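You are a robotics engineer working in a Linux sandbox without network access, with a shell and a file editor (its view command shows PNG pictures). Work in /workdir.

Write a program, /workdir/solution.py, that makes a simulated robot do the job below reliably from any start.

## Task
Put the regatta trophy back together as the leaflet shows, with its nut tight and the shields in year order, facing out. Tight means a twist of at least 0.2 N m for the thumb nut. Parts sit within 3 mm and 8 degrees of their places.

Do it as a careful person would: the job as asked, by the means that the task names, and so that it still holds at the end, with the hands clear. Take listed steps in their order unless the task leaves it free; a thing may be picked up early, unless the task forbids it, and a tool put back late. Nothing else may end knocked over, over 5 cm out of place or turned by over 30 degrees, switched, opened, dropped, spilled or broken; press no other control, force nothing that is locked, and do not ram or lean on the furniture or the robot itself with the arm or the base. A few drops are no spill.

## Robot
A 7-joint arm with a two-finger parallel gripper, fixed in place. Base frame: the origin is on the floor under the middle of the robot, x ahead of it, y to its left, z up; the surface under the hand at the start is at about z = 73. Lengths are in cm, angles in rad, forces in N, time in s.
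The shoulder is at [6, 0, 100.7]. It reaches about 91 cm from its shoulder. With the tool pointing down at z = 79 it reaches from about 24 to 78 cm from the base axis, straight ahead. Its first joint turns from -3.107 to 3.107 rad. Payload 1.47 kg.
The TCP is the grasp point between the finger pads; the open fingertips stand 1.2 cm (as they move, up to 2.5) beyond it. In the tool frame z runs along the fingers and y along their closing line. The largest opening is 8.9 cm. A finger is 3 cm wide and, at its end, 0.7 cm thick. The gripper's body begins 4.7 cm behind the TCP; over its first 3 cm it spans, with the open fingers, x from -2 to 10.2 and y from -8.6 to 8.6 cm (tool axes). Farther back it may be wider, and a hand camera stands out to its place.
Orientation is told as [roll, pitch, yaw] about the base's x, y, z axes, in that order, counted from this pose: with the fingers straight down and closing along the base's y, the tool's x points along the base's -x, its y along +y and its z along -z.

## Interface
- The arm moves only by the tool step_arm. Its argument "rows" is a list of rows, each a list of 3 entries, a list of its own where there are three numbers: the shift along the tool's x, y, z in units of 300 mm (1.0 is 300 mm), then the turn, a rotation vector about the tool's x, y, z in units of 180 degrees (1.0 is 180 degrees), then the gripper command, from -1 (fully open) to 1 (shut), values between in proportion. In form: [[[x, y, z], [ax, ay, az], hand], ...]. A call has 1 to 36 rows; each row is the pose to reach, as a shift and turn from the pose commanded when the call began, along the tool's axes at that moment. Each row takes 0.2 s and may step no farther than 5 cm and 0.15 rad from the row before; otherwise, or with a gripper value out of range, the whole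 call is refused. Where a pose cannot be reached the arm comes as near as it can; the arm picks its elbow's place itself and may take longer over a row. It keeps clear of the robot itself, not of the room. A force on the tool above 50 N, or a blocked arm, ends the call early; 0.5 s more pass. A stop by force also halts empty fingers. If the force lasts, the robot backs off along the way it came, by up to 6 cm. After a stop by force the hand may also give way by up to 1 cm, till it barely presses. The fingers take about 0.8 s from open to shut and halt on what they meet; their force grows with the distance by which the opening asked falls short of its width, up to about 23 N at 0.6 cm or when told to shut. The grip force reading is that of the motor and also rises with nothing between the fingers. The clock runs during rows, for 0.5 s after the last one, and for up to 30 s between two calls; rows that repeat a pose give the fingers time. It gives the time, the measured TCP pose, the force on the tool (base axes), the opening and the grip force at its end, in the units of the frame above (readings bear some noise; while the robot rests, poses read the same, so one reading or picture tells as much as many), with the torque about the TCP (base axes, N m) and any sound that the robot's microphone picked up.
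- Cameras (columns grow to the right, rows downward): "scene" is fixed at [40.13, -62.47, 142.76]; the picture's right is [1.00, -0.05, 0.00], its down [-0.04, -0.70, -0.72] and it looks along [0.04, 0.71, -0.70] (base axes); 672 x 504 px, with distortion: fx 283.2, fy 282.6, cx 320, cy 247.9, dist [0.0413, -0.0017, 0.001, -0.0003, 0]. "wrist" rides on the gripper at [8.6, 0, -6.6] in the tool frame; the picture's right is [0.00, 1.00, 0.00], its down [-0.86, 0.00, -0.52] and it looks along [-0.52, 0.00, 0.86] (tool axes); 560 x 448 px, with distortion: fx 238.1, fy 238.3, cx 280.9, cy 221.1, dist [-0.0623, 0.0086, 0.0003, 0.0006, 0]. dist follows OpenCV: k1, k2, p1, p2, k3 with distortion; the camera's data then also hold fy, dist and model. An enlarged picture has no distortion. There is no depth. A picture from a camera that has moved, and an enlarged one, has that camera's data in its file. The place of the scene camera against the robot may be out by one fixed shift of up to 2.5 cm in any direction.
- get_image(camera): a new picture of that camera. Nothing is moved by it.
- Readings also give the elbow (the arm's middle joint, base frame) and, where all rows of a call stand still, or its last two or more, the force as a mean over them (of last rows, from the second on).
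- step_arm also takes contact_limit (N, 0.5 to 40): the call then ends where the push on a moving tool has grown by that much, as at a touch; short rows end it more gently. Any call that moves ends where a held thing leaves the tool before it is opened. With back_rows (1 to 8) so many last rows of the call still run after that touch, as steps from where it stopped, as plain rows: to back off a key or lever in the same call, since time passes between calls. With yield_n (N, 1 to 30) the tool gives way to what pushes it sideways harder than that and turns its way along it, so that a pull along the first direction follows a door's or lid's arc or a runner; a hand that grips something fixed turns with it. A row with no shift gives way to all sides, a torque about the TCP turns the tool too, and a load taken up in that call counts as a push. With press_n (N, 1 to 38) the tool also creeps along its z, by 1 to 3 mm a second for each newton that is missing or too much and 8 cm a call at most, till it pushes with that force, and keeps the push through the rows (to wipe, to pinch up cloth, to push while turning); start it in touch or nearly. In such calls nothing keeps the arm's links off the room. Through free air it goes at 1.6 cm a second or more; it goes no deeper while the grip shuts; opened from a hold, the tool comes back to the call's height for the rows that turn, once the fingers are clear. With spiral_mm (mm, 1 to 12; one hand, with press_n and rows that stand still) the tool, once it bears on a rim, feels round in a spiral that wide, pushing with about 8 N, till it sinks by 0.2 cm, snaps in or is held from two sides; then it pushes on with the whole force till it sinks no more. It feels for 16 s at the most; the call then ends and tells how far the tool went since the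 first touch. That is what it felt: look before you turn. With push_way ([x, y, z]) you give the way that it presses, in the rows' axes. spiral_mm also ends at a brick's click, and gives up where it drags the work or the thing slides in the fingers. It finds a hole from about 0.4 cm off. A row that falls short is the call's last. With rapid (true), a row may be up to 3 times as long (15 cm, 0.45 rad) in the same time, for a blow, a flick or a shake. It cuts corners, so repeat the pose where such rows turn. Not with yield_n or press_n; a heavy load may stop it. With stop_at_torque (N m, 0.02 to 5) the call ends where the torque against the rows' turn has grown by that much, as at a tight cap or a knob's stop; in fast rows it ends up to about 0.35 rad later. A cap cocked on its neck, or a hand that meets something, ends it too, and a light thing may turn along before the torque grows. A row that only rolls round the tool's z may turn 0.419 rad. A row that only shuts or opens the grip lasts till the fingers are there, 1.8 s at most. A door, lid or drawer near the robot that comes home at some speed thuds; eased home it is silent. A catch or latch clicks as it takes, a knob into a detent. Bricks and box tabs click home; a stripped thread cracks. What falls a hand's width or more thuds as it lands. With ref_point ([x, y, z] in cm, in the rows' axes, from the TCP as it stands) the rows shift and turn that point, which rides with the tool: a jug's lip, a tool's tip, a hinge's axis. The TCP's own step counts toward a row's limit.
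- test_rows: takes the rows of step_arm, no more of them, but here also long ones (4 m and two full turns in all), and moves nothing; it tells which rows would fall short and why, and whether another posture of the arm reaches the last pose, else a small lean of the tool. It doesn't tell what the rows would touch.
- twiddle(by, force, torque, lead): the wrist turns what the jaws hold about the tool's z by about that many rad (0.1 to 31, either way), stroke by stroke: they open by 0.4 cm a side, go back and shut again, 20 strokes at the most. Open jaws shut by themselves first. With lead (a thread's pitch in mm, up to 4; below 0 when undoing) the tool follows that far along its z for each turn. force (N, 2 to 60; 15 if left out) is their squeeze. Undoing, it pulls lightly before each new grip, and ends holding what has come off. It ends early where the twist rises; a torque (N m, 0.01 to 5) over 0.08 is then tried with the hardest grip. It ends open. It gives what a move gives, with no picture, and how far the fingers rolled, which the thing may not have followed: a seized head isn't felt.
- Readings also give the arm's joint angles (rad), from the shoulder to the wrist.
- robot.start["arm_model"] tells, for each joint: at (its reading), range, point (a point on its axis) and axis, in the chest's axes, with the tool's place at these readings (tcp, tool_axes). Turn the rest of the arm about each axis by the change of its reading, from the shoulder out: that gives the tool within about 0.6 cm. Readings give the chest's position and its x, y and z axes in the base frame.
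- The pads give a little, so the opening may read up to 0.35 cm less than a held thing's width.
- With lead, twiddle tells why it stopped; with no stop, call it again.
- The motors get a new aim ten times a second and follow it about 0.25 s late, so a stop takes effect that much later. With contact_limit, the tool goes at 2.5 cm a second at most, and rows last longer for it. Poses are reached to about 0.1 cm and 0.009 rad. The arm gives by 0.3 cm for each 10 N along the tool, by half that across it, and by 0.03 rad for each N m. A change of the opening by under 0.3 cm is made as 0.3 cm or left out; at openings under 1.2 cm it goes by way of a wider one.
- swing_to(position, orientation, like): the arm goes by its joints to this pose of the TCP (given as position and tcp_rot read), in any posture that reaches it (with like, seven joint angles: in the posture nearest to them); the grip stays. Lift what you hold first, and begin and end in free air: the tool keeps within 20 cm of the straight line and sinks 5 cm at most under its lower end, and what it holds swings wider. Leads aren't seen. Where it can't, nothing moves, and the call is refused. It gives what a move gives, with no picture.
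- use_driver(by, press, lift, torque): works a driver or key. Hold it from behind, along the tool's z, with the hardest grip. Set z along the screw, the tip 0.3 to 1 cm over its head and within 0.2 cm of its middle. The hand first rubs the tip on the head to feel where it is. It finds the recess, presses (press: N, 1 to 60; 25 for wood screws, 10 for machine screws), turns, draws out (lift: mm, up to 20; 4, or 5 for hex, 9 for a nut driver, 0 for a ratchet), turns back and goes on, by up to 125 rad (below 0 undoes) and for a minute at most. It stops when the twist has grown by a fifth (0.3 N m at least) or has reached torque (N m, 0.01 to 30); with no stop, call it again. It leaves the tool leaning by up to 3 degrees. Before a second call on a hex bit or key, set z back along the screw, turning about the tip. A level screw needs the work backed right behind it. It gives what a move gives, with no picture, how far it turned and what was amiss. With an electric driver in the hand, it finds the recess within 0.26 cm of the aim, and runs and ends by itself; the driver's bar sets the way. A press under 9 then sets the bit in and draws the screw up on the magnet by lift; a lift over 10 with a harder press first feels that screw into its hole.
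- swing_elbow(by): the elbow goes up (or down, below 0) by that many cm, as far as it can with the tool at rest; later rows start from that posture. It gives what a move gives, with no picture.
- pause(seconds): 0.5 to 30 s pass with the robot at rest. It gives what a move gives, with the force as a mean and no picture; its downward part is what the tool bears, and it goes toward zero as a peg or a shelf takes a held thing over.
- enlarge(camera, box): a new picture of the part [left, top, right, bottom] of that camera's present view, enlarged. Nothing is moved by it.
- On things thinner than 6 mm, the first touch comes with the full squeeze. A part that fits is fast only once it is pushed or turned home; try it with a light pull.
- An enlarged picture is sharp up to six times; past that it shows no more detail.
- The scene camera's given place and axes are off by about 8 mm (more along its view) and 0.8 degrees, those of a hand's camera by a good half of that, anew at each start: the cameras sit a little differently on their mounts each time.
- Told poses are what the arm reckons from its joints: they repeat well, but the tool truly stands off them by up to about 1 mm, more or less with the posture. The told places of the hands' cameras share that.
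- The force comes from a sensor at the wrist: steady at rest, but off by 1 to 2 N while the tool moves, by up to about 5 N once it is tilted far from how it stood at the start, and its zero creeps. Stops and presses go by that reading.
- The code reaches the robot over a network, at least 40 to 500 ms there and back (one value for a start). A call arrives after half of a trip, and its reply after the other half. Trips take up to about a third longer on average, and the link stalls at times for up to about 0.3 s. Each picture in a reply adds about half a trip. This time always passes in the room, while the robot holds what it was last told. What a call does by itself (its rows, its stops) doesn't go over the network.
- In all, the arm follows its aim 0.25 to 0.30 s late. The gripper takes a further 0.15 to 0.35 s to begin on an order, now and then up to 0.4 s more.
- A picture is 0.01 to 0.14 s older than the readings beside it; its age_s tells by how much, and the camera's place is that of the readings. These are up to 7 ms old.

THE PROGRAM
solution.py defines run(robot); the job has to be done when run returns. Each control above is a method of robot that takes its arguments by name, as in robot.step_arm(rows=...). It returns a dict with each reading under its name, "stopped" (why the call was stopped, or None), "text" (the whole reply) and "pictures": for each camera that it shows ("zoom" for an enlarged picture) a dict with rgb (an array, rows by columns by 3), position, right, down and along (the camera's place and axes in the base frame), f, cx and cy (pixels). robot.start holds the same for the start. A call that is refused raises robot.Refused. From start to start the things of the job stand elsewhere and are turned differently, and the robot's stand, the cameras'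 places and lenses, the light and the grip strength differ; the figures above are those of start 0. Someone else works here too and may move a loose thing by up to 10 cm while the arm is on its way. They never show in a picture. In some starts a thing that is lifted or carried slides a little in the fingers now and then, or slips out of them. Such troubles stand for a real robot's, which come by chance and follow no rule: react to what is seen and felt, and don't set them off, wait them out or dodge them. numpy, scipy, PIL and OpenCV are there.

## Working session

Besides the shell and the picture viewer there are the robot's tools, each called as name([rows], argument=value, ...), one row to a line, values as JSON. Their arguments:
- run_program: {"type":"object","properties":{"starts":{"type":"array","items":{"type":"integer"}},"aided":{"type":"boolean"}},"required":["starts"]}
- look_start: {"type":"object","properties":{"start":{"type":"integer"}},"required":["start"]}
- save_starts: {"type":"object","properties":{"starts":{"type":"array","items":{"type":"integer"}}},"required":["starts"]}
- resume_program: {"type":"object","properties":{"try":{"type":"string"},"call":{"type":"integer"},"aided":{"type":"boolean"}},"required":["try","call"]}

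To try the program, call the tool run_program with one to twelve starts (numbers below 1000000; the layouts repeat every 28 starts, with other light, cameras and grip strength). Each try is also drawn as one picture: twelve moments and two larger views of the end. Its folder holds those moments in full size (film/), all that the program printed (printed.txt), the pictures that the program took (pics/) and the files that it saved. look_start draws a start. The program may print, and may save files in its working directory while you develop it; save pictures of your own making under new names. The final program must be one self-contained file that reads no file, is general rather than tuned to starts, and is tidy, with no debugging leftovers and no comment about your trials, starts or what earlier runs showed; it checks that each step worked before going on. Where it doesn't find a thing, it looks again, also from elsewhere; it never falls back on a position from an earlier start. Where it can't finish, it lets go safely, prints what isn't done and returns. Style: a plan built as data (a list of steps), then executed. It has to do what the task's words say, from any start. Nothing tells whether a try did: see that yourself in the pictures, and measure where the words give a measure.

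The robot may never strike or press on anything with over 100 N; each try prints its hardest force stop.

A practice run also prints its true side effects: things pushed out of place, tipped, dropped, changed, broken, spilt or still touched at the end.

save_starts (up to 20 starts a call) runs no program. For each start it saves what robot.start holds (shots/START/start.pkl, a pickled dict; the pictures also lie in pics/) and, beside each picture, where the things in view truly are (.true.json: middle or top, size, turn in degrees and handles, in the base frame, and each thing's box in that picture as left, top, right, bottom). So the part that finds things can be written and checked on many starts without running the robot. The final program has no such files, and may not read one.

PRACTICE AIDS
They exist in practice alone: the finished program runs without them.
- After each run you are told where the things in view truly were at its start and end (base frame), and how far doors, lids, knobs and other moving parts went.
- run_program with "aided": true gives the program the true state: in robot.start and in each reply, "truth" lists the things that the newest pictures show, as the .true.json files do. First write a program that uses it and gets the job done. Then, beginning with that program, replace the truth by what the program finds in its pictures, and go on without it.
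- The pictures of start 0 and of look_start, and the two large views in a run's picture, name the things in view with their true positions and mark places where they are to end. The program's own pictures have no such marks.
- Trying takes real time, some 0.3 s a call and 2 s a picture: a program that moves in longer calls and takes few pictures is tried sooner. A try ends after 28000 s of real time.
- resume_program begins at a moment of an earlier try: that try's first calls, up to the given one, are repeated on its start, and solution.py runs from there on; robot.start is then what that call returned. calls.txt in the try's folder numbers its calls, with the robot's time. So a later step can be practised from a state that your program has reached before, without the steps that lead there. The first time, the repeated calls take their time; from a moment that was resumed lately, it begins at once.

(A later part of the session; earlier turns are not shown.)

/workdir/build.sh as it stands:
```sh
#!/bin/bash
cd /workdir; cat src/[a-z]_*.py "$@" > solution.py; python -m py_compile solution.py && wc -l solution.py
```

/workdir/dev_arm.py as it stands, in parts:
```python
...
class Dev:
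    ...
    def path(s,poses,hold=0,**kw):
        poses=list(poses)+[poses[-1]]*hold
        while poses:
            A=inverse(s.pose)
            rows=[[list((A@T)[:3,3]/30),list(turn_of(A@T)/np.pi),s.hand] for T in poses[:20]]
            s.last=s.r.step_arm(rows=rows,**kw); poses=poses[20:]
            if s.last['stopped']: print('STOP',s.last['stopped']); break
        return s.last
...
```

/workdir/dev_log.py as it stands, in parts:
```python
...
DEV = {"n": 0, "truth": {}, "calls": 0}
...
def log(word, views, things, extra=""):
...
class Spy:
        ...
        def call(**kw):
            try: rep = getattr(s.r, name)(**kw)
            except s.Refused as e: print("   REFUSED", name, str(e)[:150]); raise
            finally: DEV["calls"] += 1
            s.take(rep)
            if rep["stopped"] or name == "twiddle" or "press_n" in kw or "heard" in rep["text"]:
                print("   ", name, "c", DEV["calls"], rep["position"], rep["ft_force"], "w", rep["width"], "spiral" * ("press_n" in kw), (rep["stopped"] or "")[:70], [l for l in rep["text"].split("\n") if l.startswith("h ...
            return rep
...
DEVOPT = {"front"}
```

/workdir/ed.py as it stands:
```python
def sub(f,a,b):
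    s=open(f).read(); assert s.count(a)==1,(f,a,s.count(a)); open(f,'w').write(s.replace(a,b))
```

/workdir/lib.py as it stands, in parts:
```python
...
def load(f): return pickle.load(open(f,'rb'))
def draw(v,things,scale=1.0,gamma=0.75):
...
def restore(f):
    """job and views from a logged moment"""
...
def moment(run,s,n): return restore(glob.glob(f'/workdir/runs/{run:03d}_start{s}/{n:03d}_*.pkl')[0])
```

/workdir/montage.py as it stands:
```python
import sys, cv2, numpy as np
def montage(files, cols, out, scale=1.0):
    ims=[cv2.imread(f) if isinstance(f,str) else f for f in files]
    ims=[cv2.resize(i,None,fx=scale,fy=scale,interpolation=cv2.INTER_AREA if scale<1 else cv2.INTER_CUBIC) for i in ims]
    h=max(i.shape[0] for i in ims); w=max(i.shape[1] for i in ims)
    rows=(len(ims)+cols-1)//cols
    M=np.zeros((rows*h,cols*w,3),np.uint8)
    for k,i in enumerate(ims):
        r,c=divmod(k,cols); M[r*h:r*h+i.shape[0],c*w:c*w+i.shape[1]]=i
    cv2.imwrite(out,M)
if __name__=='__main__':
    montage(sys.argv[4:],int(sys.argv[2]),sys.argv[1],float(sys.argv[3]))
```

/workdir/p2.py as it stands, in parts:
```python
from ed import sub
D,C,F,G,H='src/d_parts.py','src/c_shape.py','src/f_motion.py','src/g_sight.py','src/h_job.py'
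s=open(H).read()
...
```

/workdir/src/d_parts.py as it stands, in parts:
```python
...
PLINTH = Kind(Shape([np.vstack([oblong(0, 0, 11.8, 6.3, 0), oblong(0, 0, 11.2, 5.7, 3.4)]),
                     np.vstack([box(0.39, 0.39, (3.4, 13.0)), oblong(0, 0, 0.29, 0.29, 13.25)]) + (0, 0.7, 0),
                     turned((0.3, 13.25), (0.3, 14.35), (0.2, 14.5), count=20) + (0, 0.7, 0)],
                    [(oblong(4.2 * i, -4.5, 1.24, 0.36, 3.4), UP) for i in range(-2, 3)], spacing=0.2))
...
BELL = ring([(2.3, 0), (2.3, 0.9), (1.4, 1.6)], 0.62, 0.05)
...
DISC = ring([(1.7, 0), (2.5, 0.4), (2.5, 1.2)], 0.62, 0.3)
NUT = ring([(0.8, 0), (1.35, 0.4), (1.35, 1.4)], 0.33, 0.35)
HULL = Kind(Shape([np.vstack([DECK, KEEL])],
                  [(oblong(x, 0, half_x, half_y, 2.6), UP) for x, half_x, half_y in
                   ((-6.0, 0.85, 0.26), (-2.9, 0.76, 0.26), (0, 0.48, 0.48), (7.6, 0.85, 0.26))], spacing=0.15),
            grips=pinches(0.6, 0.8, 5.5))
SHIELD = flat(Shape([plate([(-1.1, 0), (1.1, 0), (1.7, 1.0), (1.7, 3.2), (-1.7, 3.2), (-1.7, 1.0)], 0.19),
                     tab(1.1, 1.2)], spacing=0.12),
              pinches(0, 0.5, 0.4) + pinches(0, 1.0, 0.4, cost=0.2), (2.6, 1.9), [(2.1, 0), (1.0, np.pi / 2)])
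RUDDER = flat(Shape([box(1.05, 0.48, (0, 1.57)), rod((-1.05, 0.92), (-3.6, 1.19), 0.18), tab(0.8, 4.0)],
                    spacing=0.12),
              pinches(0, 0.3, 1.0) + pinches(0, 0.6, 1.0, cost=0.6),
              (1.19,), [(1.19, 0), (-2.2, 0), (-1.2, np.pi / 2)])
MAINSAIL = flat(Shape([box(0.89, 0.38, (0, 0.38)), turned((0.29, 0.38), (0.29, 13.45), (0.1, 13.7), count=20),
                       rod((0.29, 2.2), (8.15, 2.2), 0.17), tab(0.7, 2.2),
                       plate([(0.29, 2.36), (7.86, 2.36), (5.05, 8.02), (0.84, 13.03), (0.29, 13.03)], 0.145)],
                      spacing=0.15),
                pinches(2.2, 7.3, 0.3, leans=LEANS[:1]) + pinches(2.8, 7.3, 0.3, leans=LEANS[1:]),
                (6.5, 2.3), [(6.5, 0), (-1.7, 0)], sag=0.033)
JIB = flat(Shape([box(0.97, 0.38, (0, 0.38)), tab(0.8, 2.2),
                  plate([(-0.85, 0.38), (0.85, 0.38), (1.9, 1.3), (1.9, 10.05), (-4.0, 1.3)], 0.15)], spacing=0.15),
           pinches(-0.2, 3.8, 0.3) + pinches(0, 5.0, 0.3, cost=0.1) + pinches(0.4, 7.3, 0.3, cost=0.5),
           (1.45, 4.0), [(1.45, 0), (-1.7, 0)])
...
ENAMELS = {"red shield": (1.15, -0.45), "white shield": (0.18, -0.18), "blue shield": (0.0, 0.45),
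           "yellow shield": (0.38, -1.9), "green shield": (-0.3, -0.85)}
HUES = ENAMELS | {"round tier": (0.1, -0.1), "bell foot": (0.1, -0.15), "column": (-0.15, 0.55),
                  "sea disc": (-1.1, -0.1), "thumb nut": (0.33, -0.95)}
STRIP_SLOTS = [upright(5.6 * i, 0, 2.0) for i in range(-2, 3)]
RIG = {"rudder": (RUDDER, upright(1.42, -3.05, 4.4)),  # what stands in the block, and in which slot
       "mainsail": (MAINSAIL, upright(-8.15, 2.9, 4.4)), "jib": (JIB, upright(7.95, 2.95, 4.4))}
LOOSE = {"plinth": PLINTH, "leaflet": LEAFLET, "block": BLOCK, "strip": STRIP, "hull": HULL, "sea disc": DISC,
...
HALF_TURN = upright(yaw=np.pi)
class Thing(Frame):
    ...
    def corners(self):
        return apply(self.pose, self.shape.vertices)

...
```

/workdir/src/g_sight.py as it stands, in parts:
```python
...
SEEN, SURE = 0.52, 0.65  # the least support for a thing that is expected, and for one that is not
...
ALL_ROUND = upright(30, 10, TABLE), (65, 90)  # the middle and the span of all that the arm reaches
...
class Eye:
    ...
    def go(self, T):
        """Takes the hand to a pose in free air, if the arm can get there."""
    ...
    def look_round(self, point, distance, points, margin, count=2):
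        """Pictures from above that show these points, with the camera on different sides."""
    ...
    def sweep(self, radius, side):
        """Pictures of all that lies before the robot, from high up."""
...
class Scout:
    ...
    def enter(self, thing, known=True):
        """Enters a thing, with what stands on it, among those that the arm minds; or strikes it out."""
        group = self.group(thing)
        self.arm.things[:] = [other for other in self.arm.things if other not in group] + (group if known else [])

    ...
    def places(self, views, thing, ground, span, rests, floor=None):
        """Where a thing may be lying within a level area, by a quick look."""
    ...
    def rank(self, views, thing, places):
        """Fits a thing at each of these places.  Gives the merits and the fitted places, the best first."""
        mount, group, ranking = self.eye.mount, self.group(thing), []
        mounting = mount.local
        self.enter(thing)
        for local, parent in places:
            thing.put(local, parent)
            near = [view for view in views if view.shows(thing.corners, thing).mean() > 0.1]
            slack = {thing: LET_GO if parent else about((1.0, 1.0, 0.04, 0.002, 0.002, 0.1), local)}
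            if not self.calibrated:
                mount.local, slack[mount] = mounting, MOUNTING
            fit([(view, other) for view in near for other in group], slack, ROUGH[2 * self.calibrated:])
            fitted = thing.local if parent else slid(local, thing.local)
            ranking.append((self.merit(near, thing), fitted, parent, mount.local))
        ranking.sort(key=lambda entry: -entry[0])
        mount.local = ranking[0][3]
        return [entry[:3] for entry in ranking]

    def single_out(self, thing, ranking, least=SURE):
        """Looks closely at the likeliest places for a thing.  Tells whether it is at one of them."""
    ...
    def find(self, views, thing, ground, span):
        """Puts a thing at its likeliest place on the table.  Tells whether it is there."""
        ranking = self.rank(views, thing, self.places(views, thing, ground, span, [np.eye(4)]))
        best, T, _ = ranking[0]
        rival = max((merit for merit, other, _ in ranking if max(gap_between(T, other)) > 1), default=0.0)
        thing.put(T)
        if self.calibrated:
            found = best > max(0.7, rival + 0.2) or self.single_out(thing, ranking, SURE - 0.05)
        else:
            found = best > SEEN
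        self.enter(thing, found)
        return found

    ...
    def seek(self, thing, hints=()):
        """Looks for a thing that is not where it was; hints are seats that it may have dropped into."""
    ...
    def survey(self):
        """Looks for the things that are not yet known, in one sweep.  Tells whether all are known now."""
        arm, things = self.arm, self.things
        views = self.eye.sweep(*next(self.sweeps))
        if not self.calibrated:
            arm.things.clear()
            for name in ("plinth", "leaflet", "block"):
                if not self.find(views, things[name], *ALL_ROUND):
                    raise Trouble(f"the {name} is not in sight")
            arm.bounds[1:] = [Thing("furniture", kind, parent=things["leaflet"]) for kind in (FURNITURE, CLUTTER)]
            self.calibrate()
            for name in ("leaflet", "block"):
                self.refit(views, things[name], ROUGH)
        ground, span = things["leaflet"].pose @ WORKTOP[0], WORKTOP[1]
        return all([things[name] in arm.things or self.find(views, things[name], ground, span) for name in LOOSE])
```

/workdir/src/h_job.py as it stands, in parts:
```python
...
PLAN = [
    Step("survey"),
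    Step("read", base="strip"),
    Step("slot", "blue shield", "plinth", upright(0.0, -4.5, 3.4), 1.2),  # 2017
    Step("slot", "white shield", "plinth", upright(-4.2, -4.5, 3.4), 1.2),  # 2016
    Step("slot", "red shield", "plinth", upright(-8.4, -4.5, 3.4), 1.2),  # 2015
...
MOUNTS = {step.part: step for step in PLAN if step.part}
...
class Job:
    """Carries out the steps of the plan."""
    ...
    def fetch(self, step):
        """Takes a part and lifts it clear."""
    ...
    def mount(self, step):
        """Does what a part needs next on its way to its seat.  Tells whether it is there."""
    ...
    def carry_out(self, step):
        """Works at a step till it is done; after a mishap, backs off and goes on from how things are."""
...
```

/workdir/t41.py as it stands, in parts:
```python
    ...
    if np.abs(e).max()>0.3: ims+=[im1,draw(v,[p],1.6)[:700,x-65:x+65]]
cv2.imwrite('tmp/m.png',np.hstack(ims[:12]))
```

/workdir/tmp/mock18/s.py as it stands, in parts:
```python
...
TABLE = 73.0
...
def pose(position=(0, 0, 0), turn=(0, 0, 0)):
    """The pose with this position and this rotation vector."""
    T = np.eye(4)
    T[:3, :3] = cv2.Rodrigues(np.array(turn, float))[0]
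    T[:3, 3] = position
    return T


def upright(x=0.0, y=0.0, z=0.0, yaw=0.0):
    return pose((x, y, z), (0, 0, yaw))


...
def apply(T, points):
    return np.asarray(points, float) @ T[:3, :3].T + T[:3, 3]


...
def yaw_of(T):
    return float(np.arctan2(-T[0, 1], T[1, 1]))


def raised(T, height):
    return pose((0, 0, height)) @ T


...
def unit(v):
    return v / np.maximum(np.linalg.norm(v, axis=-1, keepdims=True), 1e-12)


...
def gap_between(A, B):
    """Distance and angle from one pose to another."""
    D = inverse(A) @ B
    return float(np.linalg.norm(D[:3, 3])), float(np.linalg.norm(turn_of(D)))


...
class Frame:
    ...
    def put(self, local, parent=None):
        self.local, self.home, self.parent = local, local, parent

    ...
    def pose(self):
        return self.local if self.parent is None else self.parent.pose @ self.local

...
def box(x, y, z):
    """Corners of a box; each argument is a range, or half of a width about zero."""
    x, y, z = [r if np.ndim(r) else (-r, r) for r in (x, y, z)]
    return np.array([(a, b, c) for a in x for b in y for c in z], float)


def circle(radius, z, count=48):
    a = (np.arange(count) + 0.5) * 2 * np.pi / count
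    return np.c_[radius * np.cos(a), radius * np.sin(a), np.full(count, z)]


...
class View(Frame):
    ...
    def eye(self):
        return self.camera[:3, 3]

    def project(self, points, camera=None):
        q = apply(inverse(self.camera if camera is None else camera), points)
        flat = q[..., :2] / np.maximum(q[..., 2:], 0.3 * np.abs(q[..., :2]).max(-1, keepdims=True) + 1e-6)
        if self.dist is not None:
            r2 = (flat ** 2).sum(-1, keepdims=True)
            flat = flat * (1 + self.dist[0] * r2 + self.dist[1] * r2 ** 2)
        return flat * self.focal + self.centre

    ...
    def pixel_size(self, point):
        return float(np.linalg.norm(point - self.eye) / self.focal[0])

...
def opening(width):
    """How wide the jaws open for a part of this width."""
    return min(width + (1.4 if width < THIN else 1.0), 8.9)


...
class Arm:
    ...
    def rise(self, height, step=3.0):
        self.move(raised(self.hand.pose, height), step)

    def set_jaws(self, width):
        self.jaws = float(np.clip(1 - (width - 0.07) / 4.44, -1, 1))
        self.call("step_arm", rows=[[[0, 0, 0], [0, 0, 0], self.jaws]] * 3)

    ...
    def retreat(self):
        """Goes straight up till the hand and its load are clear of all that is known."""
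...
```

```bash
cd /workdir && cp -r src old/src_run021 && cat > /tmp/e.py <<'EOF'
from ed import sub
sub('src/g_sight.py','''        ranking = self.rank(views, thing, self.places(views, thing, ground, span, [np.eye(4)]))
        best, T, _ = ranking[0]
        rival = max((merit for merit, other, _ in ranking if max(gap_between(T, other)) > 1), default=0.0)
        thing.put(T)
        if self.calibrated:
            found = best > max(0.7, rival + 0.2) or self.single_out(thing, ranking, SURE - 0.05)
        else:
            found = best > SEEN
''','''        places = self.places(views, thing, ground, span, [np.eye(4)])
        if thing.kind is PLINTH:  # it looks much the same from behind
            places += [(T @ HALF_TURN, None) for T, _ in places[:3]]
        ranking = self.rank(views, thing, places)
        best, T, _ = ranking[0]
        rival = max((merit for merit, other, _ in ranking if max(gap_between(T, other)) > 1), default=0.0)
        thing.put(T)
        if self.calibrated:
            found = best > max(0.7, rival + 0.2) or self.single_out(thing, ranking, SURE - 0.05)
        else:
            found = best > max(SEEN, rival + 0.08)
''')
sub('src/g_sight.py','''        views = self.eye.sweep(*next(self.sweeps))
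        if not self.calibrated:
            arm.things.clear()
            for name''','''        if not self.calibrated:
            del arm.things[:], arm.bounds[1:]
        views = self.eye.sweep(*next(self.sweeps))
        if not self.calibrated:
            for name''')
EOF
python /tmp/e.py && cat > t43.py <<'EOF'
from lib import *
for run,s in [(21,17),(18,5),(18,2),(19,16),(21,0)]:
    f=glob.glob(f'runs/{run:03d}_start{s}/001_rank*.pkl')[0]; job,vs=restore(f); sc=job.scout; sc.calibrated=False; job.arm.things.clear(); job.eye.mount.put(np.eye(4))
    r0=sc.rank
    def rk(*a):
        o=r0(*a); print('   ',[(round(m,2),T[:2,3].round(1).tolist(),round(np.degrees(yaw_of(T)))) for m,T,_ in o[:4]]); return o
    sc.rank=rk
    print(run,s,[sc.find(vs,job.things[n],*ALL_ROUND) for n in ('plinth','leaflet','block')])
EOF
python t43.py; cat dev_slide.py
```

```text
    [(0.84, [50.9, 44.9], -46), (0.69, [51.8, 45.2], 134), (0.61, [51.3, 44.6], 134), (0.58, [51.5, 44.8], -44)]
    [(0.87, [62.4, 58.5], -45), (0.59, [66.9, -27.8], -45), (0.59, [55.5, -41.2], 135), (0.57, [61.0, -47.1], 135)]
    [(0.84, [67.2, 25.8], -27), (0.5, [67.1, 25.8], 153), (0.42, [65.7, 23.8], 152), (0.41, [65.2, 21.3], 153)]
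21 17 [True, True, True]
    [(0.81, [43.4, 48.8], -38), (0.81, [43.3, 48.8], -38), (0.62, [43.3, 48.6], 142), (0.62, [43.2, 48.7], 142)]
    [(0.86, [62.4, 58.0], -45), (0.49, [6.2, 57.6], 135), (0.49, [46.0, 20.8], -45), (0.49, [35.0, 31.6], -45)]
    [(0.75, [60.6, 29.8], -74), (0.45, [60.6, 29.9], 107), (0.42, [60.9, 28.0], -75), (0.4, [48.3, 88.6], -45)]
18 5 [True, True, True]
    [(0.84, [31.0, 49.8], -52), (0.84, [31.0, 49.8], -52), (0.59, [31.0, 50.5], 128), (0.58, [31.0, 50.5], 128)]
    [(0.9, [49.8, 60.2], -48), (0.59, [28.8, 30.4], -45), (0.55, [25.1, 33.6], -47), (0.54, [22.3, 37.1], -47)]
    [(0.79, [46.8, 27.3], -56), (0.5, [46.7, 27.2], 124), (0.45, [83.2, 47.9], -49), (0.4, [95.2, -29.5], 136)]
18 2 [True, True, True]
    [(0.83, [50.0, 43.0], -47), (0.83, [50.0, 43.0], -47), (0.64, [50.1, 42.9], 133), (0.64, [50.0, 42.9], 133)]
    [(0.84, [65.5, 54.0], -47), (0.56, [83.8, 34.5], 44), (0.55, [55.8, -41.6], 135), (0.54, [61.4, -47.7], 134)]
    [(0.75, [63.5, 22.4], -46), (0.47, [63.5, 22.4], 135), (0.35, [67.4, -40.9], 132), (0.35, [70.5, -41.3], 136)]
19 16 [True, True, True]
    [(0.82, [43.0, 43.1], -39), (0.82, [43.0, 43.1], -39), (0.61, [43.1, 43.1], 141), (0.6, [43.1, 43.2], 141)]
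    [(0.88, [56.8, 55.4], -45), (0.59, [31.1, 29.0], -45), (0.58, [22.8, 36.9], -46), (0.55, [35.4, 24.6], -45)]
    [(0.78, [61.0, 25.2], -52), (0.49, [62.0, 24.0], -51), (0.43, [59.2, 24.1], 126), (0.41, [43.0, 87.5], -44)]
21 0 [True, True, True]


# ---- stress: thin parts are gripped too high or turned, and the program is not told
import zlib
RNG = {}
plain_grasp, plain_fetch, plain_refit = Job.grasp, Job.fetch, Job.refit_load
def slid_grasp(self, part, grip):
    arm = self.arm
    if not RNG.pop("armed", False) or grip.width > THIN: return plain_grasp(self, part, grip)
    rng = RNG.setdefault("rng", np.random.default_rng(zlib.crc32(str(arm.robot.start["position"]).encode() + str(self.things["plinth"].pose[:2, 3].round()).encode())))
    over = part.corners[:, 2].max() - underside(fingers(grip.width), arm.hand.pose)
    if rng.random() < 0.45: depth, turn = min(over - rng.uniform(0.25, 0.9), rng.uniform(1.8, 2.8)), 0.0
    else: depth, turn = rng.uniform(0.3, 0.7), rng.choice([-1, 1]) * rng.uniform(0.04, 0.17)
    was = arm.hand.pose
    arm.move(raised(was @ pose(turn=(0, turn, 0)), depth), 0.3, contact_limit=4)
    print(f"  ## faked slide {depth:.2f} turn {np.degrees(turn):.1f} overlap left {over - depth:.2f}; true hold", (inverse(arm.hand.pose) @ was)[:3, 3].round(2), round(-np.degrees(turn), 1))
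    part.put(arm.hand.pose @ inverse(was) @ part.pose)
    plain_grasp(self, part, grip)
    RNG["skip"] = rng.random() < 0.7
def slid_fetch(self, step):
    RNG["armed"] = step.part not in RNG.setdefault("did", set()); RNG["did"].add(step.part)
    plain_fetch(self, step)
def slid_refit(self, *a, **k):
    if not RNG.pop("skip", False) or k: plain_refit(self, *a, **k)
Job.grasp, Job.fetch, Job.refit_load = slid_grasp, slid_fetch, slid_refit
```

```bash
cd /workdir && cat > dev_dropset.py <<'EOF'


# ---- dataset: parts dropped near other things
import zlib
def dropset(robot):
    job = Job(robot); arm, scout, eye = job.arm, job.scout, job.eye
    for step in PLAN[:2]: job.carry_out(step)
    rng = np.random.default_rng(zlib.crc32(str(job.things["plinth"].pose[:2, 3].round()).encode()))
    order = list(ENAMELS) + ["rudder", "thumb nut", "column", "bell foot", "sea disc", "round tier", "jib", "mainsail"]
    used = []
    for name in order:
        part = job.things[name]
        try:
            for _ in range(3):
                try:
                    while job.lost: scout.seek(job.lost[-1], job.hints.get(job.lost[-1], ())); job.lost.pop()
                    job.fetch(MOUNTS[name]); break
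                except Trouble as t:
                    print("   ", t); arm.retreat()
                    if isinstance(t, Missing): job.lost.append(t.thing)
            if not arm.load: continue
            for k in range(60):
                sup = job.things[rng.choice(["plinth", "plinth", "block", "strip", "hull"])]
                rim = sup.shape.points[sup.shape.points[:, 2] < 0.05]; p = apply(sup.pose, rim[rng.integers(len(rim))])
                p = p + unit((p - sup.middle) * (1, 1, 0)) * rng.uniform(-0.5, 1.5 + 0.3 * part.shape.radius)
                if k < 45 and any(np.linalg.norm(p - q) < 8 for q in used): continue
                T = upright(*p[:2], 0, rng.uniform(0, 6.3)) @ pose(-part.middle * (1, 1, 0)) @ arm.hand.pose
                T = raised(T, TABLE + rng.uniform(7, 10) - part.corners[:, 2].min())
                if eye.go(T): break
            used.append(p)
            arm.load = None; part.put(part.pose); point = part.middle
            arm.set_jaws(opening(arm.load_width)); arm.call("pause", seconds=1.5); arm.rise(4)
            scout.enter(part, False)
            area = upright(*point[:2], TABLE)
            views = eye.look_round(area[:3, 3], 40, apply(area, circle(19, 0)), 1.0, count=4)
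            cands = [x for v in views for x in v.truth or [] if "centre" in x and (name.split()[-1] in x["name"] or name in x["name"])
                     and all(np.linalg.norm(np.subtract(x["centre"], o.middle)) > 0.8 for o in scout.shields if o is not part and o in arm.things)
                     and all(np.linalg.norm(np.subtract(x["centre"], q)) > 0.5 for q in DEV.setdefault("gone", []))]
            true = min(cands, key=lambda x: np.linalg.norm(x["centre"] - point), default=None)
            log("drop", views, [part], f"near {sup.name} {point.round(1)} true {true and (true['centre'], true['yaw'], true['tilt'])}")
            if true:
                c = np.array(true["centre"]); DEV["gone"].append(c); pickle.dump(true, open(f"{DEV['n']:03d}.true", "wb"))
                views = eye.look_round(c, 23 + part.shape.radius, c + box(*[part.shape.radius * 0.8] * 3), 4.0, count=4)
                log("near", views, [part])
        except (Trouble, Defeat) as t:
            print("   gave up", name, t); job.lost.clear()
            if arm.load: arm.load = None; arm.set_jaws(8)
            with suppress(Trouble): arm.retreat()
clean_run = dropset; DEVOPT = set()
EOF
./build.sh dev_log.py dev_dropset.py
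```

```text
1972 solution.py
```

run_program(starts=[0,3,7,11,16,22], aided=true)

```text
start 0: the program ran to its end; ended at 1447 s after 753 calls; force stops 0; side effects: none; picture: runs/022_start0/film.png
truly, at the start (base frame, cm): trophy plinth middle [42.7, 42.8, 80.2], turned -39.0 degrees; round tier middle [7.6, 68.8, 73.9], turned -159.0 degrees; bell foot middle [26.3, 52.3, 73.8], turned 2.0 degrees; column middle [27.1, 69.0, 74.3], turned 176.0 degrees; sea disc middle [20.4, 57.8, 73.6], turned 65.0 degrees; boat hull middle [17.5, 46.0, 74.3], turned -44.0 degrees; mainsail middle [60.6, 30.3, 83.0], turned -51.0 degrees; jib sail middle [67.5, 21.6, 81.3], turned -51.0 degrees; rudder middle [58.6, 23.1, 76.2], turned -51.0 degrees; year shield middle [45.1, 14.7, 76.0], turned -48.0 degrees; year shield middle [33.9, 27.2, 76.0], turned -48.0 degrees; year shield middle [48.8, 10.5, 76.0], turned -48.0 degrees; year shield middle [41.3, 18.9, 76.0], turned -48.0 degrees; year shield middle [37.6, 23.1, 76.0], turned -48.0 degrees; thumb nut middle [28.0, 31.0, 73.7], turned 101.0 degrees; shield strip middle [41.3, 18.9, 74.0], turned -48.0 degrees
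truly, at the end (base frame, cm): trophy plinth middle [42.7, 42.8, 80.2], turned -39.0 degrees; round tier middle [26.2, 56.2, 75.7], turned 28.0 degrees; bell foot middle [27.6, 29.9, 73.8], turned 175.0 degrees; column middle [28.3, 34.5, 74.2], turned 68.0 degrees; sea disc middle [49.9, 27.6, 73.6], turned 158.0 degrees; boat hull middle [17.5, 46.0, 74.3], turned -44.0 degrees; mainsail middle [53.8, -9.0, 73.3], turned 146.0 degrees; jib sail middle [60.4, 14.6, 73.3], turned -161.0 degrees; year shield middle [8.7, 45.5, 73.2], turned -92.0 degrees; year shield middle [41.5, 10.6, 73.2], turned -35.0 degrees; year shield middle [52.6, 11.0, 74.6], turned 130.0 degrees; year shield middle [25.2, 36.7, 73.2], turned 47.0 degrees; year shield middle [38.6, 33.5, 73.2], turned -143.0 degrees; thumb nut middle [13.3, 11.4, 5.3], turned 118.0 degrees; beer bottle middle [76.8, -11.0, 80.9], turned -23.0 degrees; beer bottle middle [82.9, -17.2, 80.9], turned -34.0 degrees

start 3: the program ran to its end; ended at 1238 s after 675 calls; force stops 0; side effects: trophy tier on the floor; picture: runs/022_start3/film.png
truly, at the start (base frame, cm): trophy plinth middle [43.7, 38.8, 80.2], turned -49.0 degrees; round tier middle [35.5, 68.8, 73.9], turned -111.0 degrees; bell foot middle [16.6, 70.8, 73.8], turned 101.0 degrees; column middle [21.7, 62.8, 74.3], turned -64.0 degrees; sea disc middle [29.7, 50.0, 73.6], turned -173.0 degrees; boat hull middle [14.3, 35.3, 74.3], turned 128.0 degrees; mainsail middle [58.9, 24.9, 83.0], turned -43.0 degrees; jib sail middle [67.0, 17.3, 81.3], turned -43.0 degrees; rudder middle [58.0, 17.6, 76.2], turned -43.0 degrees; year shield middle [50.4, 9.0, 76.0], turned -38.0 degrees; year shield middle [37.1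, 19.3, 76.0], turned -38.0 degrees; year shield middle [54.8, 5.6, 76.0], turned -38.0 degrees; year shield middle [45.9, 12.4, 76.0], turned -38.0 degrees; year shield middle [41.5, 15.9, 76.0], turned -38.0 degrees; thumb nut middle [30.8, 23.7, 73.7], turned -86.0 degrees; shield strip middle [45.9, 12.4, 74.0], turned -38.0 degrees
truly, at the end (base frame, cm):

start 7: the program ran to its end; ended at 1283 s after 754 calls; force stops 0; side effects: trophy shield blue on the floor; picture: runs/022_start7/film.png
truly, at the start (base frame, cm): trophy plinth middle [37.4, 39.6, 80.2], turned -45.0 degrees; round tier middle [19.8, 71.5, 73.9], turned 177.0 degrees; bell foot middle [16.6, 60.5, 73.8], turned -127.0 degrees; column middle [14.8, 53.3, 74.3], turned 6.0 degrees; sea disc middle [19.1, 41.9, 73.6], turned -29.0 degrees; boat hull middle [7.9, 37.7, 74.3], turned -45.0 degrees; mainsail middle [52.0, 23.8, 83.0], turned -42.0 degrees; jib sail middle [60.3, 16.4, 81.3], turned -42.0 degrees; rudder middle [51.3, 16.4, 76.2], turned -42.0 degrees; year shield middle [34.6, 20.1, 76.0], turned -46.0 degrees; year shield middle [22.9, 32.1, 76.0], turned -46.0 degrees; year shield middle [38.5, 16.1, 76.0], turned -46.0 degrees; year shield middle [30.7, 24.1, 76.0], turned -46.0 degrees; year shield middle [26.8, 28.1, 76.0], turned -46.0 degrees; thumb nut middle [3.2, 68.8, 73.7], turned 33.0 degrees; shield strip middle [30.7, 24.1, 74.0], turned -46.0 degrees
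truly, at the end (base frame, cm):

start 11: the program ran to its end; ended at 1344 s after 713 calls; force stops 0; side effects: trophy wave on the floor; picture: runs/022_start11/film.png
truly, at the start (base frame, cm): trophy plinth middle [54.1, 3.9, 80.2], turned -89.0 degrees; round tier middle [42.3, 3.9, 73.9], turned 107.0 degrees; bell foot middle [51.6, 46.8, 73.8], turned 15.0 degrees; column middle [37.9, 42.7, 74.3], turned 151.0 degrees; sea disc middle [51.9, 27.6, 73.6], turned 49.0 degrees; boat hull middle [37.9, 26.8, 74.3], turned 113.0 degrees; mainsail middle [58.4, -17.0, 83.0], turned -81.0 degrees; jib sail middle [60.2, -28.0, 81.3], turned -81.0 degrees; rudder middle [53.2, -22.3, 76.2], turned -81.0 degrees; year shield middle [36.7, -21.7, 76.0], turned -104.0 degrees; year shield middle [40.7, -5.4, 76.0], turned -104.0 degrees; year shield middle [35.4, -27.2, 76.0], turned -104.0 degrees; year shield middle [38.1, -16.3, 76.0], turned -104.0 degrees; year shield middle [39.4, -10.8, 76.0], turned -104.0 degrees; thumb nut middle [31.4, 10.1, 73.7], turned -179.0 degrees; sail block middle [56.1, -21.6, 75.2], turned -81.0 degrees
truly, at the end (base frame, cm): trophy plinth middle [54.1, 3.9, 80.2], turned -89.0 degrees; round tier middle [40.1, 6.7, 73.9], turned 112.0 degrees; bell foot middle [34.2, 35.4, 76.4], turned -137.0 degrees; column middle [63.3, 6.8, 74.7], turned -106.0 degrees; boat hull middle [37.9, 26.7, 74.3], turned 113.0 degrees; mainsail middle [33.6, -11.7, 74.6], turned -89.0 degrees; jib sail middle [41.8, -23.7, 74.3], turned 120.0 degrees; rudder middle [59.1, -9.5, 73.8], turned 65.0 degrees; year shield middle [48.7, -10.8, 73.2], turned 128.0 degrees; year shield middle [62.2, 1.5, 73.2],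 turned 2.0 degrees; year shield middle [42.1, 12.0, 73.2], turned -139.0 degrees; year shield middle [41.9, 18.7, 77.8], turned 77.0 degrees; year shield middle [35.4, -6.5, 73.2], turned 156.0 degrees; thumb nut middle [55.9, 17.2, 74.2], turned 9.0 degrees; shield strip middle [38.1, -16.3, 74.0], turned -104.0 degrees; sail block middle [56.1, -21.6, 75.2], turned -81.0 degrees

start 16: the program ran to its end; ended at 1165 s after 713 calls; force stops 0; side effects: trophy wave on the floor; picture: runs/022_start16/film.png
truly, at the start (base frame, cm): trophy plinth middle [49.9, 43.0, 80.2], turned -47.0 degrees; round tier middle [31.9, 56.5, 73.9], turned 52.0 degrees; bell foot middle [25.3, 69.0, 73.8], turned -80.0 degrees; column middle [40.8, 66.1, 74.3], turned -103.0 degrees; sea disc middle [12.9, 68.7, 73.6], turned -126.0 degrees; boat hull middle [19.4, 47.1, 74.3], turned -15.0 degrees; mainsail middle [62.7, 27.6, 83.0], turned -45.0 degrees; jib sail middle [70.5, 19.7, 81.3], turned -45.0 degrees; rudder middle [61.5, 20.3, 76.2], turned -45.0 degrees; year shield middle [48.4, 20.0, 76.0], turned -44.0 degrees; year shield middle [36.3, 31.7, 76.0], turned -44.0 degrees; year shield middle [52.4, 16.1, 76.0], turned -44.0 degrees; year shield middle [44.4, 23.9, 76.0], turned -44.0 degrees; year shield middle [40.4, 27.8, 76.0], turned -44.0 degrees; thumb nut middle [41.7, 17.2, 73.7], turned 25.0 degrees; shield strip middle [44.4, 23.9, 74.0], turned -44.0 degrees
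truly, at the end (base frame, cm):

start 22: the program ran to its end; ended at 1084 s after 617 calls; force stops 0; side effects: trophy shield green on the floor; picture: runs/022_start22/film.png
truly, at the start (base frame, cm): trophy plinth middle [32.8, 54.2, 80.2], turned -41.0 degrees; round tier middle [7.2, 56.4, 73.9], turned -146.0 degrees; bell foot middle [12.8, 47.4, 73.8], turned 87.0 degrees; column middle [4.9, 70.8, 74.3], turned 142.0 degrees; sea disc middle [16.5, 68.6, 73.6], turned -136.0 degrees; boat hull middle [-0.6, 76.9, 74.3], turned 45.0 degrees; mainsail middle [48.8, 40.8, 83.0], turned -49.0 degrees; jib sail middle [56.1, 32.4, 81.3], turned -49.0 degrees; rudder middle [47.2, 33.5, 76.2], turned -49.0 degrees; year shield middle [31.0, 23.2, 76.0], turned -42.0 degrees; year shield middle [18.6, 34.5, 76.0], turned -42.0 degrees; year shield middle [35.1, 19.4, 76.0], turned -42.0 degrees; year shield middle [26.9, 26.9, 76.0], turned -42.0 degrees; year shield middle [22.7, 30.7, 76.0], turned -42.0 degrees; thumb nut middle [34.4, 34.1, 73.7], turned 89.0 degrees; shield strip middle [26.9, 26.9, 74.0], turned -42.0 degrees
truly, at the end (base frame, cm):
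```

```bash
cd /workdir && for d in runs/022_start*; do echo "== $d"; grep "_drop_\|gave up" $d/printed.txt | sed 's/ c [0-9]* \[[0-9., ]*\]//; s/true-off.*//' | cut -c1-130; done
```

```text
== runs/022_start0
  016_drop_red near hull [11.6 50.1 83.6] true ([8.7, 45.5, 73.2], -92.0, 90) 
  021_drop_white near strip [42.1 14.3 83.7] true ([41.3, 18.9, 74.0], -48.0, 0) 
  026_drop_blue near strip [50.3 13.5 83.1] true ([52.6, 11.0, 74.6], 130.0, 73) 
  031_drop_yellow near hull [23.3 38.1 85.1] true ([25.3, 36.6, 73.2], 46.0, 90) 
  036_drop_green near plinth [38.8 35.4 83. ] true ([38.6, 33.5, 73.2], -143.0, 90) 
  041_drop_rudder near plinth [49.1 45.4 85.3] true ([51.4, 44.7, 75.2], 26.0, 84) 
  046_drop_thumb near strip [35.8 19.7 83.2] true ([13.3, 11.4, 5.3], 118.0, 180) 
  051_drop_column near plinth [32.7 42.8 83.2] true ([28.6, 32.9, 74.2], 61.0, 90) 
  056_drop_bell near strip [30.3 29.9 81.5] true ([27.6, 29.9, 73.8], 175.0, 180) 
  061_drop_sea near plinth [48.8 28.7 82. ] true ([49.9, 27.6, 73.6], 158.0, 0) 
  066_drop_round near plinth [36.8 55.2 81.8] true ([26.2, 56.2, 75.7], 28.0, 90) 
  071_drop_jib near block [63.8 12.2 86.9] true ([60.4, 14.6, 73.3], -161.0, 91) 
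  076_drop_mainsail near strip [52.   4.8 88. ] true ([53.8, -9.0, 73.3], 146.0, 91) 
== runs/022_start11
  016_drop_red near plinth [47.6 -9.4 82.8] true ([48.7, -10.8, 73.2], 128.0, 90) 
  021_drop_white near plinth [62.3 -0.8 85.2] true ([62.2, 1.5, 73.2], 2.0, 90) 
  026_drop_blue near plinth [46.9 11.4 82.8] true ([42.1, 12.0, 73.2], -139.0, 90) 
  031_drop_yellow near hull [41.6 18.7 85. ] true ([41.9, 18.7, 77.8], 77.0, 0) 
  036_drop_green near strip [35.9 -9.6 82.3] true ([35.4, -6.5, 73.2], 156.0, 90) 
  041_drop_rudder near plinth [61.4 -8.8 84.7] true ([59.1, -9.5, 73.8], 65.0, 69) 
  046_drop_thumb near plinth [55.3 16.7 81.7] true ([55.9, 17.2, 74.2], 9.0, 90) 
  051_drop_column near plinth [60.8 10.5 83.2] true ([63.3, 6.8, 74.7], -106.0, 63) 
  056_drop_bell near hull [34.  35.2 81.3] true ([34.2, 35.4, 76.4], -137.0, 0) 
  061_drop_sea near strip [ 32.7 -24.4  83.3] true ([5.7, -162.8, 0.6], -175.0, 0) 
   gave up round tier the round tier has slipped out of the fingers
  069_drop_jib near block [ 49.3 -17.5  87.8] true ([41.8, -23.7, 74.3], 120.0, 79) 
  074_drop_mainsail near strip [ 40.7 -19.9  89.3] true ([33.6, -11.7, 74.6], -89.0, 102) 
== runs/022_start16
  017_drop_red near hull [26.9 43.6 82.6] true ([26.9, 43.7, 77.8], -30.0, 0) 
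  022_drop_white near plinth [50.7 51.  83.4] true ([50.0, 54.6, 74.7], -76.0, 90) 
  027_drop_blue near block [51.7 27.2 84.6] true ([53.5, 22.3, 73.2], 43.0, 90) 
  032_drop_yellow near strip [50.3 14.4 84.2] true ([52.2, 13.7, 75.2], -68.0, 90) 
  037_drop_green near strip [40.8 31.7 84.5] true ([43.1, 37.6, 74.7], 76.0, 90) 
  042_drop_rudder near plinth [41.9 41.9 83.2] true ([39.2, 43.6, 73.4], -111.0, 85) 
  047_drop_thumb near strip [43.  20.2 82.9] true ([43.3, 18.3, 74.2], 130.0, 90) 
  052_drop_column near plinth [60.1 40.8 83.4] true ([60.5, 43.0, 74.2], -34.0, 90) 
  057_drop_bell near block [67.6 11.2 81. ] true None
  064_drop_sea near hull [13.9 46.6 82.3] true None
  068_drop_round near strip [32.5 31.4 82.9] true None
  072_drop_jib near plinth [40.5 50.  88.1] true None
  076_drop_mainsail near block [69.2 24.6 90.1] true None
== runs/022_start22
  017_drop_red near plinth [22.  54.3 82.7] true ([19.8, 53.3, 73.2], 110.0, 90) 
  022_drop_white near plinth [26.7 66.1 83.9] true None
  026_drop_blue near block [52.  25.7 84.7] true None
  030_drop_yellow near plinth [37.3 58.2 83.6] true None
  034_drop_green near strip [38.3 18.3 84.1] true None
  042_drop_rudder near plinth [36.4 42.1 84.4] true None
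  046_drop_thumb near plinth [23.4 53.9 82.7] true None
  053_drop_column near strip [20.5 36.4 81.8] true None
  057_drop_bell near strip [24.2 25.7 82.5] true None
  061_drop_sea near hull [-2.9 71.4 80.7] true None
  065_drop_round near hull [-2.2 79.5 82.6] true None
  069_drop_jib near block [43.5 49.1 86.4] true None
  073_drop_mainsail near block [60.8 30.3 89.5] true None
== runs/022_start3
  018_drop_red near hull [10.6 42.4 85.2] true ([3.5, 47.2, 73.2], -25.0, 90) 
  023_drop_white near plinth [46.6 46.  83.4] true ([49.1, 46.8, 73.2], 136.0, 90) 
  028_drop_blue near hull [18.8 29.8 84.5] true ([18.8, 29.7, 77.8], -146.0, 0) 
  033_drop_yellow near strip [42.3 19.4 83.1] true ([45.8, 19.8, 73.2], -113.0, 90) 
  038_drop_green near block [51.3 20.3 84.8] true ([50.3, 18.9, 73.2], -178.0, 90) 
  043_drop_rudder near strip [44.9  9.8 84.4] true ([47.1, 10.6, 75.4], 103.0, 85) 
  048_drop_thumb near strip [51.7  4.1 80.9] true None
  052_drop_column near plinth [35.2 48.2 81.3] true None
  058_drop_bell near block [66.   7.9 81.2] true None
  062_drop_sea near plinth [34.5 36.6 82.6] true None
  066_drop_round near strip [35.6 16.2 82.8] true None
  070_drop_jib near block [70.5 14.6 89.1] true None
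  074_drop_mainsail near plinth [57.9 35.7 89.6] true None
== runs/022_start7
  019_drop_red near hull [ 5.5 43.1 85.1] true ([0.0, 46.6, 73.2], -122.0, 90) 
  024_drop_white near strip [27.2 32.2 84.6] true ([29.0, 33.8, 73.2], 147.0, 90) 
  029_drop_blue near hull [ 5.1 34.7 83.2] true ([30.7, 24.1, 74.0], -46.0, 0) 
  034_drop_yellow near plinth [39.  28.1 85.1] true ([41.2, 25.4, 74.6], 131.0, 73) 
  039_drop_green near plinth [24.8 41.9 84.8] true ([23.4, 40.6, 73.2], -82.0, 90) 
  044_drop_rudder near hull [16.2 30.1 83.4] true ([17.3, 33.4, 73.4], -29.0, 85) 
  053_drop_thumb near strip [33.4 17.1 82.5] true ([31.2, 15.2, 73.7], -144.0, 180) 
  058_drop_column near plinth [28.5 50.1 83.2] true ([28.6, 50.0, 74.3], -104.0, 0) 
  063_drop_bell near plinth [38.6 47.9 82.3] true None
  067_drop_sea near plinth [48.7 37.6 81.6] true None
  071_drop_round near strip [41.  14.4 83.2] true None
  075_drop_jib near block [57.4  8.1 87.6] true None
  079_drop_mainsail near block [48.8 12.4 87.9] true None
```

```bash
cd /workdir && cat > t44.py <<'EOF'
from lib import *
ims=[]
for f in sorted(glob.glob('runs/022_start*/*.true')):
    tr=load(f); n=int(os.path.basename(f)[:3]); s=int(f.split('_start')[1].split('/')[0])
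    c=np.array(tr['centre'])
    if c[2]<73 or 'strip' in tr['name']: continue
    flat=(c[2]<73.45 and 'tier' not in tr['name']) or (c[2]<74 and tr['tilt'] in (0,180))
    if flat: continue
    job,vs=moment(22,s,n+1)
    if not vs: continue
    v=vs[0]; p=v.project(c[None])[0].astype(int); r=int(max(tr['size'])*0.75/v.pixel_size(c))+25
    im=cv2.copyMakeBorder(draw(v,[]),r,r,r,r,0)[max(p[1],0):p[1]+2*r,max(p[0],0):p[0]+2*r]; im=cv2.resize(im,(250,250)); cv2.putText(im,f"{s}:{n} {tr['name'][:6]} {c[2]} {tr['tilt']}",(3,14),0,0.5,(0,255,255),1); ims.append(im)
print(len(ims))
while len(ims)%6: ims.append(ims[0]*0)
cv2.imwrite('tmp/m.png',np.vstack([np.hstack(ims[i:i+6]) for i in range(0,len(ims),6)]))
EOF
python t44.py
```

```text
21
```

View /workdir/tmp/m.png

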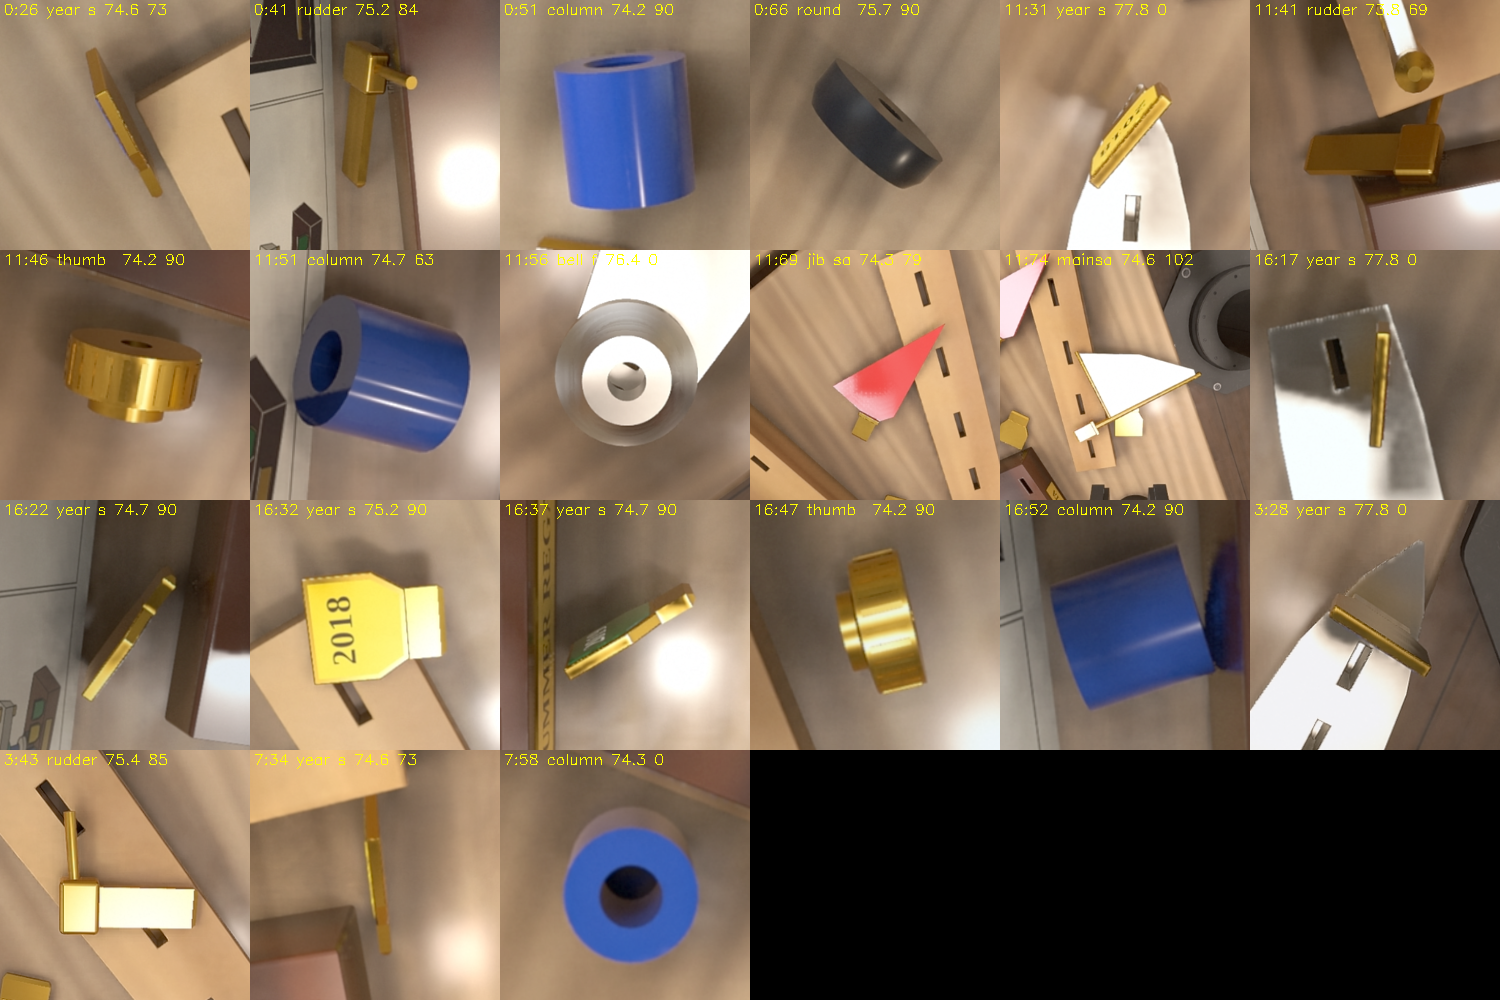

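```bash
cd /workdir && cat > t45.py <<'EOF'
from lib import *
def stable(shape):
    """The poses in which a shape can rest on level ground, on its broadest faces first."""
    hull = ConvexHull(shape.vertices)
    solids=[ConvexHull(c) for c in shape.corners]
    centre=np.average([c.mean(0) for c in shape.corners],axis=0,weights=[h.volume for h in solids])
    out=[]
    for eq in np.unique(hull.equations.round(3),axis=0):
        foot=centre-(centre@eq[:3]+eq[3])*eq[:3]
        slackness=np.sort(hull.equations[:,:3]@foot+hull.equations[:,3])[-1]
        if slackness<0.02: out.append((eq[:3].round(2),round(-(centre@eq[:3]+eq[3]),2)))
    return centre,out
for n,k in dict(shield=SHIELD,rudder=RUDDER,main=MAINSAIL,jib=JIB,nut=NUT,bell=BELL,disc=DISC,hull=HULL).items():
    c,o=stable(k.shape); print(n,c.round(2),len(o),[(a.tolist(),float(b)) for a,b in o][:14])
EOF
python t45.py
```

```text
shield [-0.    0.    0.95] 10 [([-1.0, -0.0, -0.0], 1.7), ([-0.96, -0.0, -0.26], 1.63), ([0.0, -1.0, 0.0], 0.2), ([0.0, -1.0, 0.0], 0.2), ([0.0, -0.0, -1.0], 2.15), ([-0.0, -0.0, 1.0], 2.25), ([-0.0, 1.0, -0.0], 0.2), ([-0.0, 1.0, 0.0], 0.2), ([0.96, 0.0, -0.26], 1.63), ([1.0, -0.0, 0.0], 1.7)]
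rudder [-0.1   0.   -0.65] 6 [([-0.87, -0.0, -0.49], 2.25), ([0.0, -1.0, -0.07], 0.43), ([-0.0, 0.0, -1.0], 3.35), ([-0.0, -0.0, 1.0], 2.22), ([-0.0, 1.0, -0.07], 0.43), ([1.0, -0.0, -0.06], 1.11)]
main [ 2.17 -0.    7.05] 5 [([-1.0, -0.0, 0.05], 2.75), ([0.03, -1.0, 0.01], 0.28), ([0.03, 1.0, 0.01], 0.28), ([0.49, 0.0, -0.87], 7.32), ([0.77, 0.0, 0.64], 2.83)]
jib [-0.03  0.    2.02] 6 [([-0.83, 0.0, 0.56], 2.88), ([-0.74, 0.0, -0.68], 3.42), ([-0.0, -1.0, 0.02], 0.34), ([0.0, 0.0, -1.0], 4.22), ([0.0, 1.0, 0.02], 0.34), ([1.0, 0.0, -0.0], 1.93)]
nut [-0.   0.   0.6] 50 [([-1.0, 0.0, -0.0], 1.35), ([-0.99, -0.13, -0.0], 1.35), ([-0.99, 0.13, 0.0], 1.35), ([-0.97, -0.26, 0.0], 1.35), ([-0.97, 0.26, 0.0], 1.35), ([-0.92, -0.38, -0.0], 1.35), ([-0.92, 0.38, -0.0], 1.35), ([-0.87, -0.5, -0.0], 1.35), ([-0.87, 0.5, 0.0], 1.35), ([-0.79, -0.61, -0.0], 1.35), ([-0.79, 0.61, -0.0], 1.35), ([-0.71, -0.71, 0.0], 1.35), ([-0.71, 0.71, 0.0], 1.35), ([-0.61, -0.79, -0.0], 1.35)]
bell [-0.   -0.    0.83] 50 [([-1.0, 0.0, -0.0], 2.3), ([-0.99, -0.13, -0.0], 2.3), ([-0.99, 0.13, -0.0], 2.3), ([-0.97, -0.26, 0.0], 2.3), ([-0.97, 0.26, -0.0], 2.3), ([-0.92, -0.38, -0.0], 2.3), ([-0.92, 0.38, -0.0], 2.3), ([-0.87, -0.5, 0.0], 2.3), ([-0.87, 0.5, -0.0], 2.3), ([-0.79, -0.61, -0.0], 2.3), ([-0.79, 0.61, -0.0], 2.3), ([-0.71, -0.71, 0.0], 2.3), ([-0.71, 0.71, -0.0], 2.3), ([-0.61, -0.79, 0.0], 2.3)]
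disc [-0.   -0.    0.53] 50 [([-1.0, 0.0, -0.0], 2.5), ([-0.99, -0.13, -0.0], 2.5), ([-0.99, 0.13, 0.0], 2.5), ([-0.97, -0.26, 0.0], 2.5), ([-0.97, 0.26, 0.0], 2.5), ([-0.92, -0.38, 0.0], 2.5), ([-0.92, 0.38, -0.0], 2.5), ([-0.87, -0.5, 0.0], 2.5), ([-0.87, 0.5, 0.0], 2.5), ([-0.79, -0.61, -0.0], 2.5), ([-0.79, 0.61, -0.0], 2.5), ([-0.71, -0.71, 0.0], 2.5), ([-0.71, 0.71, 0.0], 2.5), ([-0.61, -0.79, -0.0], 2.5)]
hull [-1.36 -0.    1.3 ] 8 [([-0.11, -0.93, -0.34], 2.13), ([-0.11, 0.93, -0.34], 2.13), ([-0.04, -0.95, -0.32], 2.11), ([-0.04, 0.95, -0.32], 2.11), ([-0.03, -0.94, -0.33], 2.11), ([-0.03, 0.94, -0.33], 2.11), ([-0.0, -0.0, -1.0], 1.3), ([-0.0, -0.0, 1.0], 1.3)]
```

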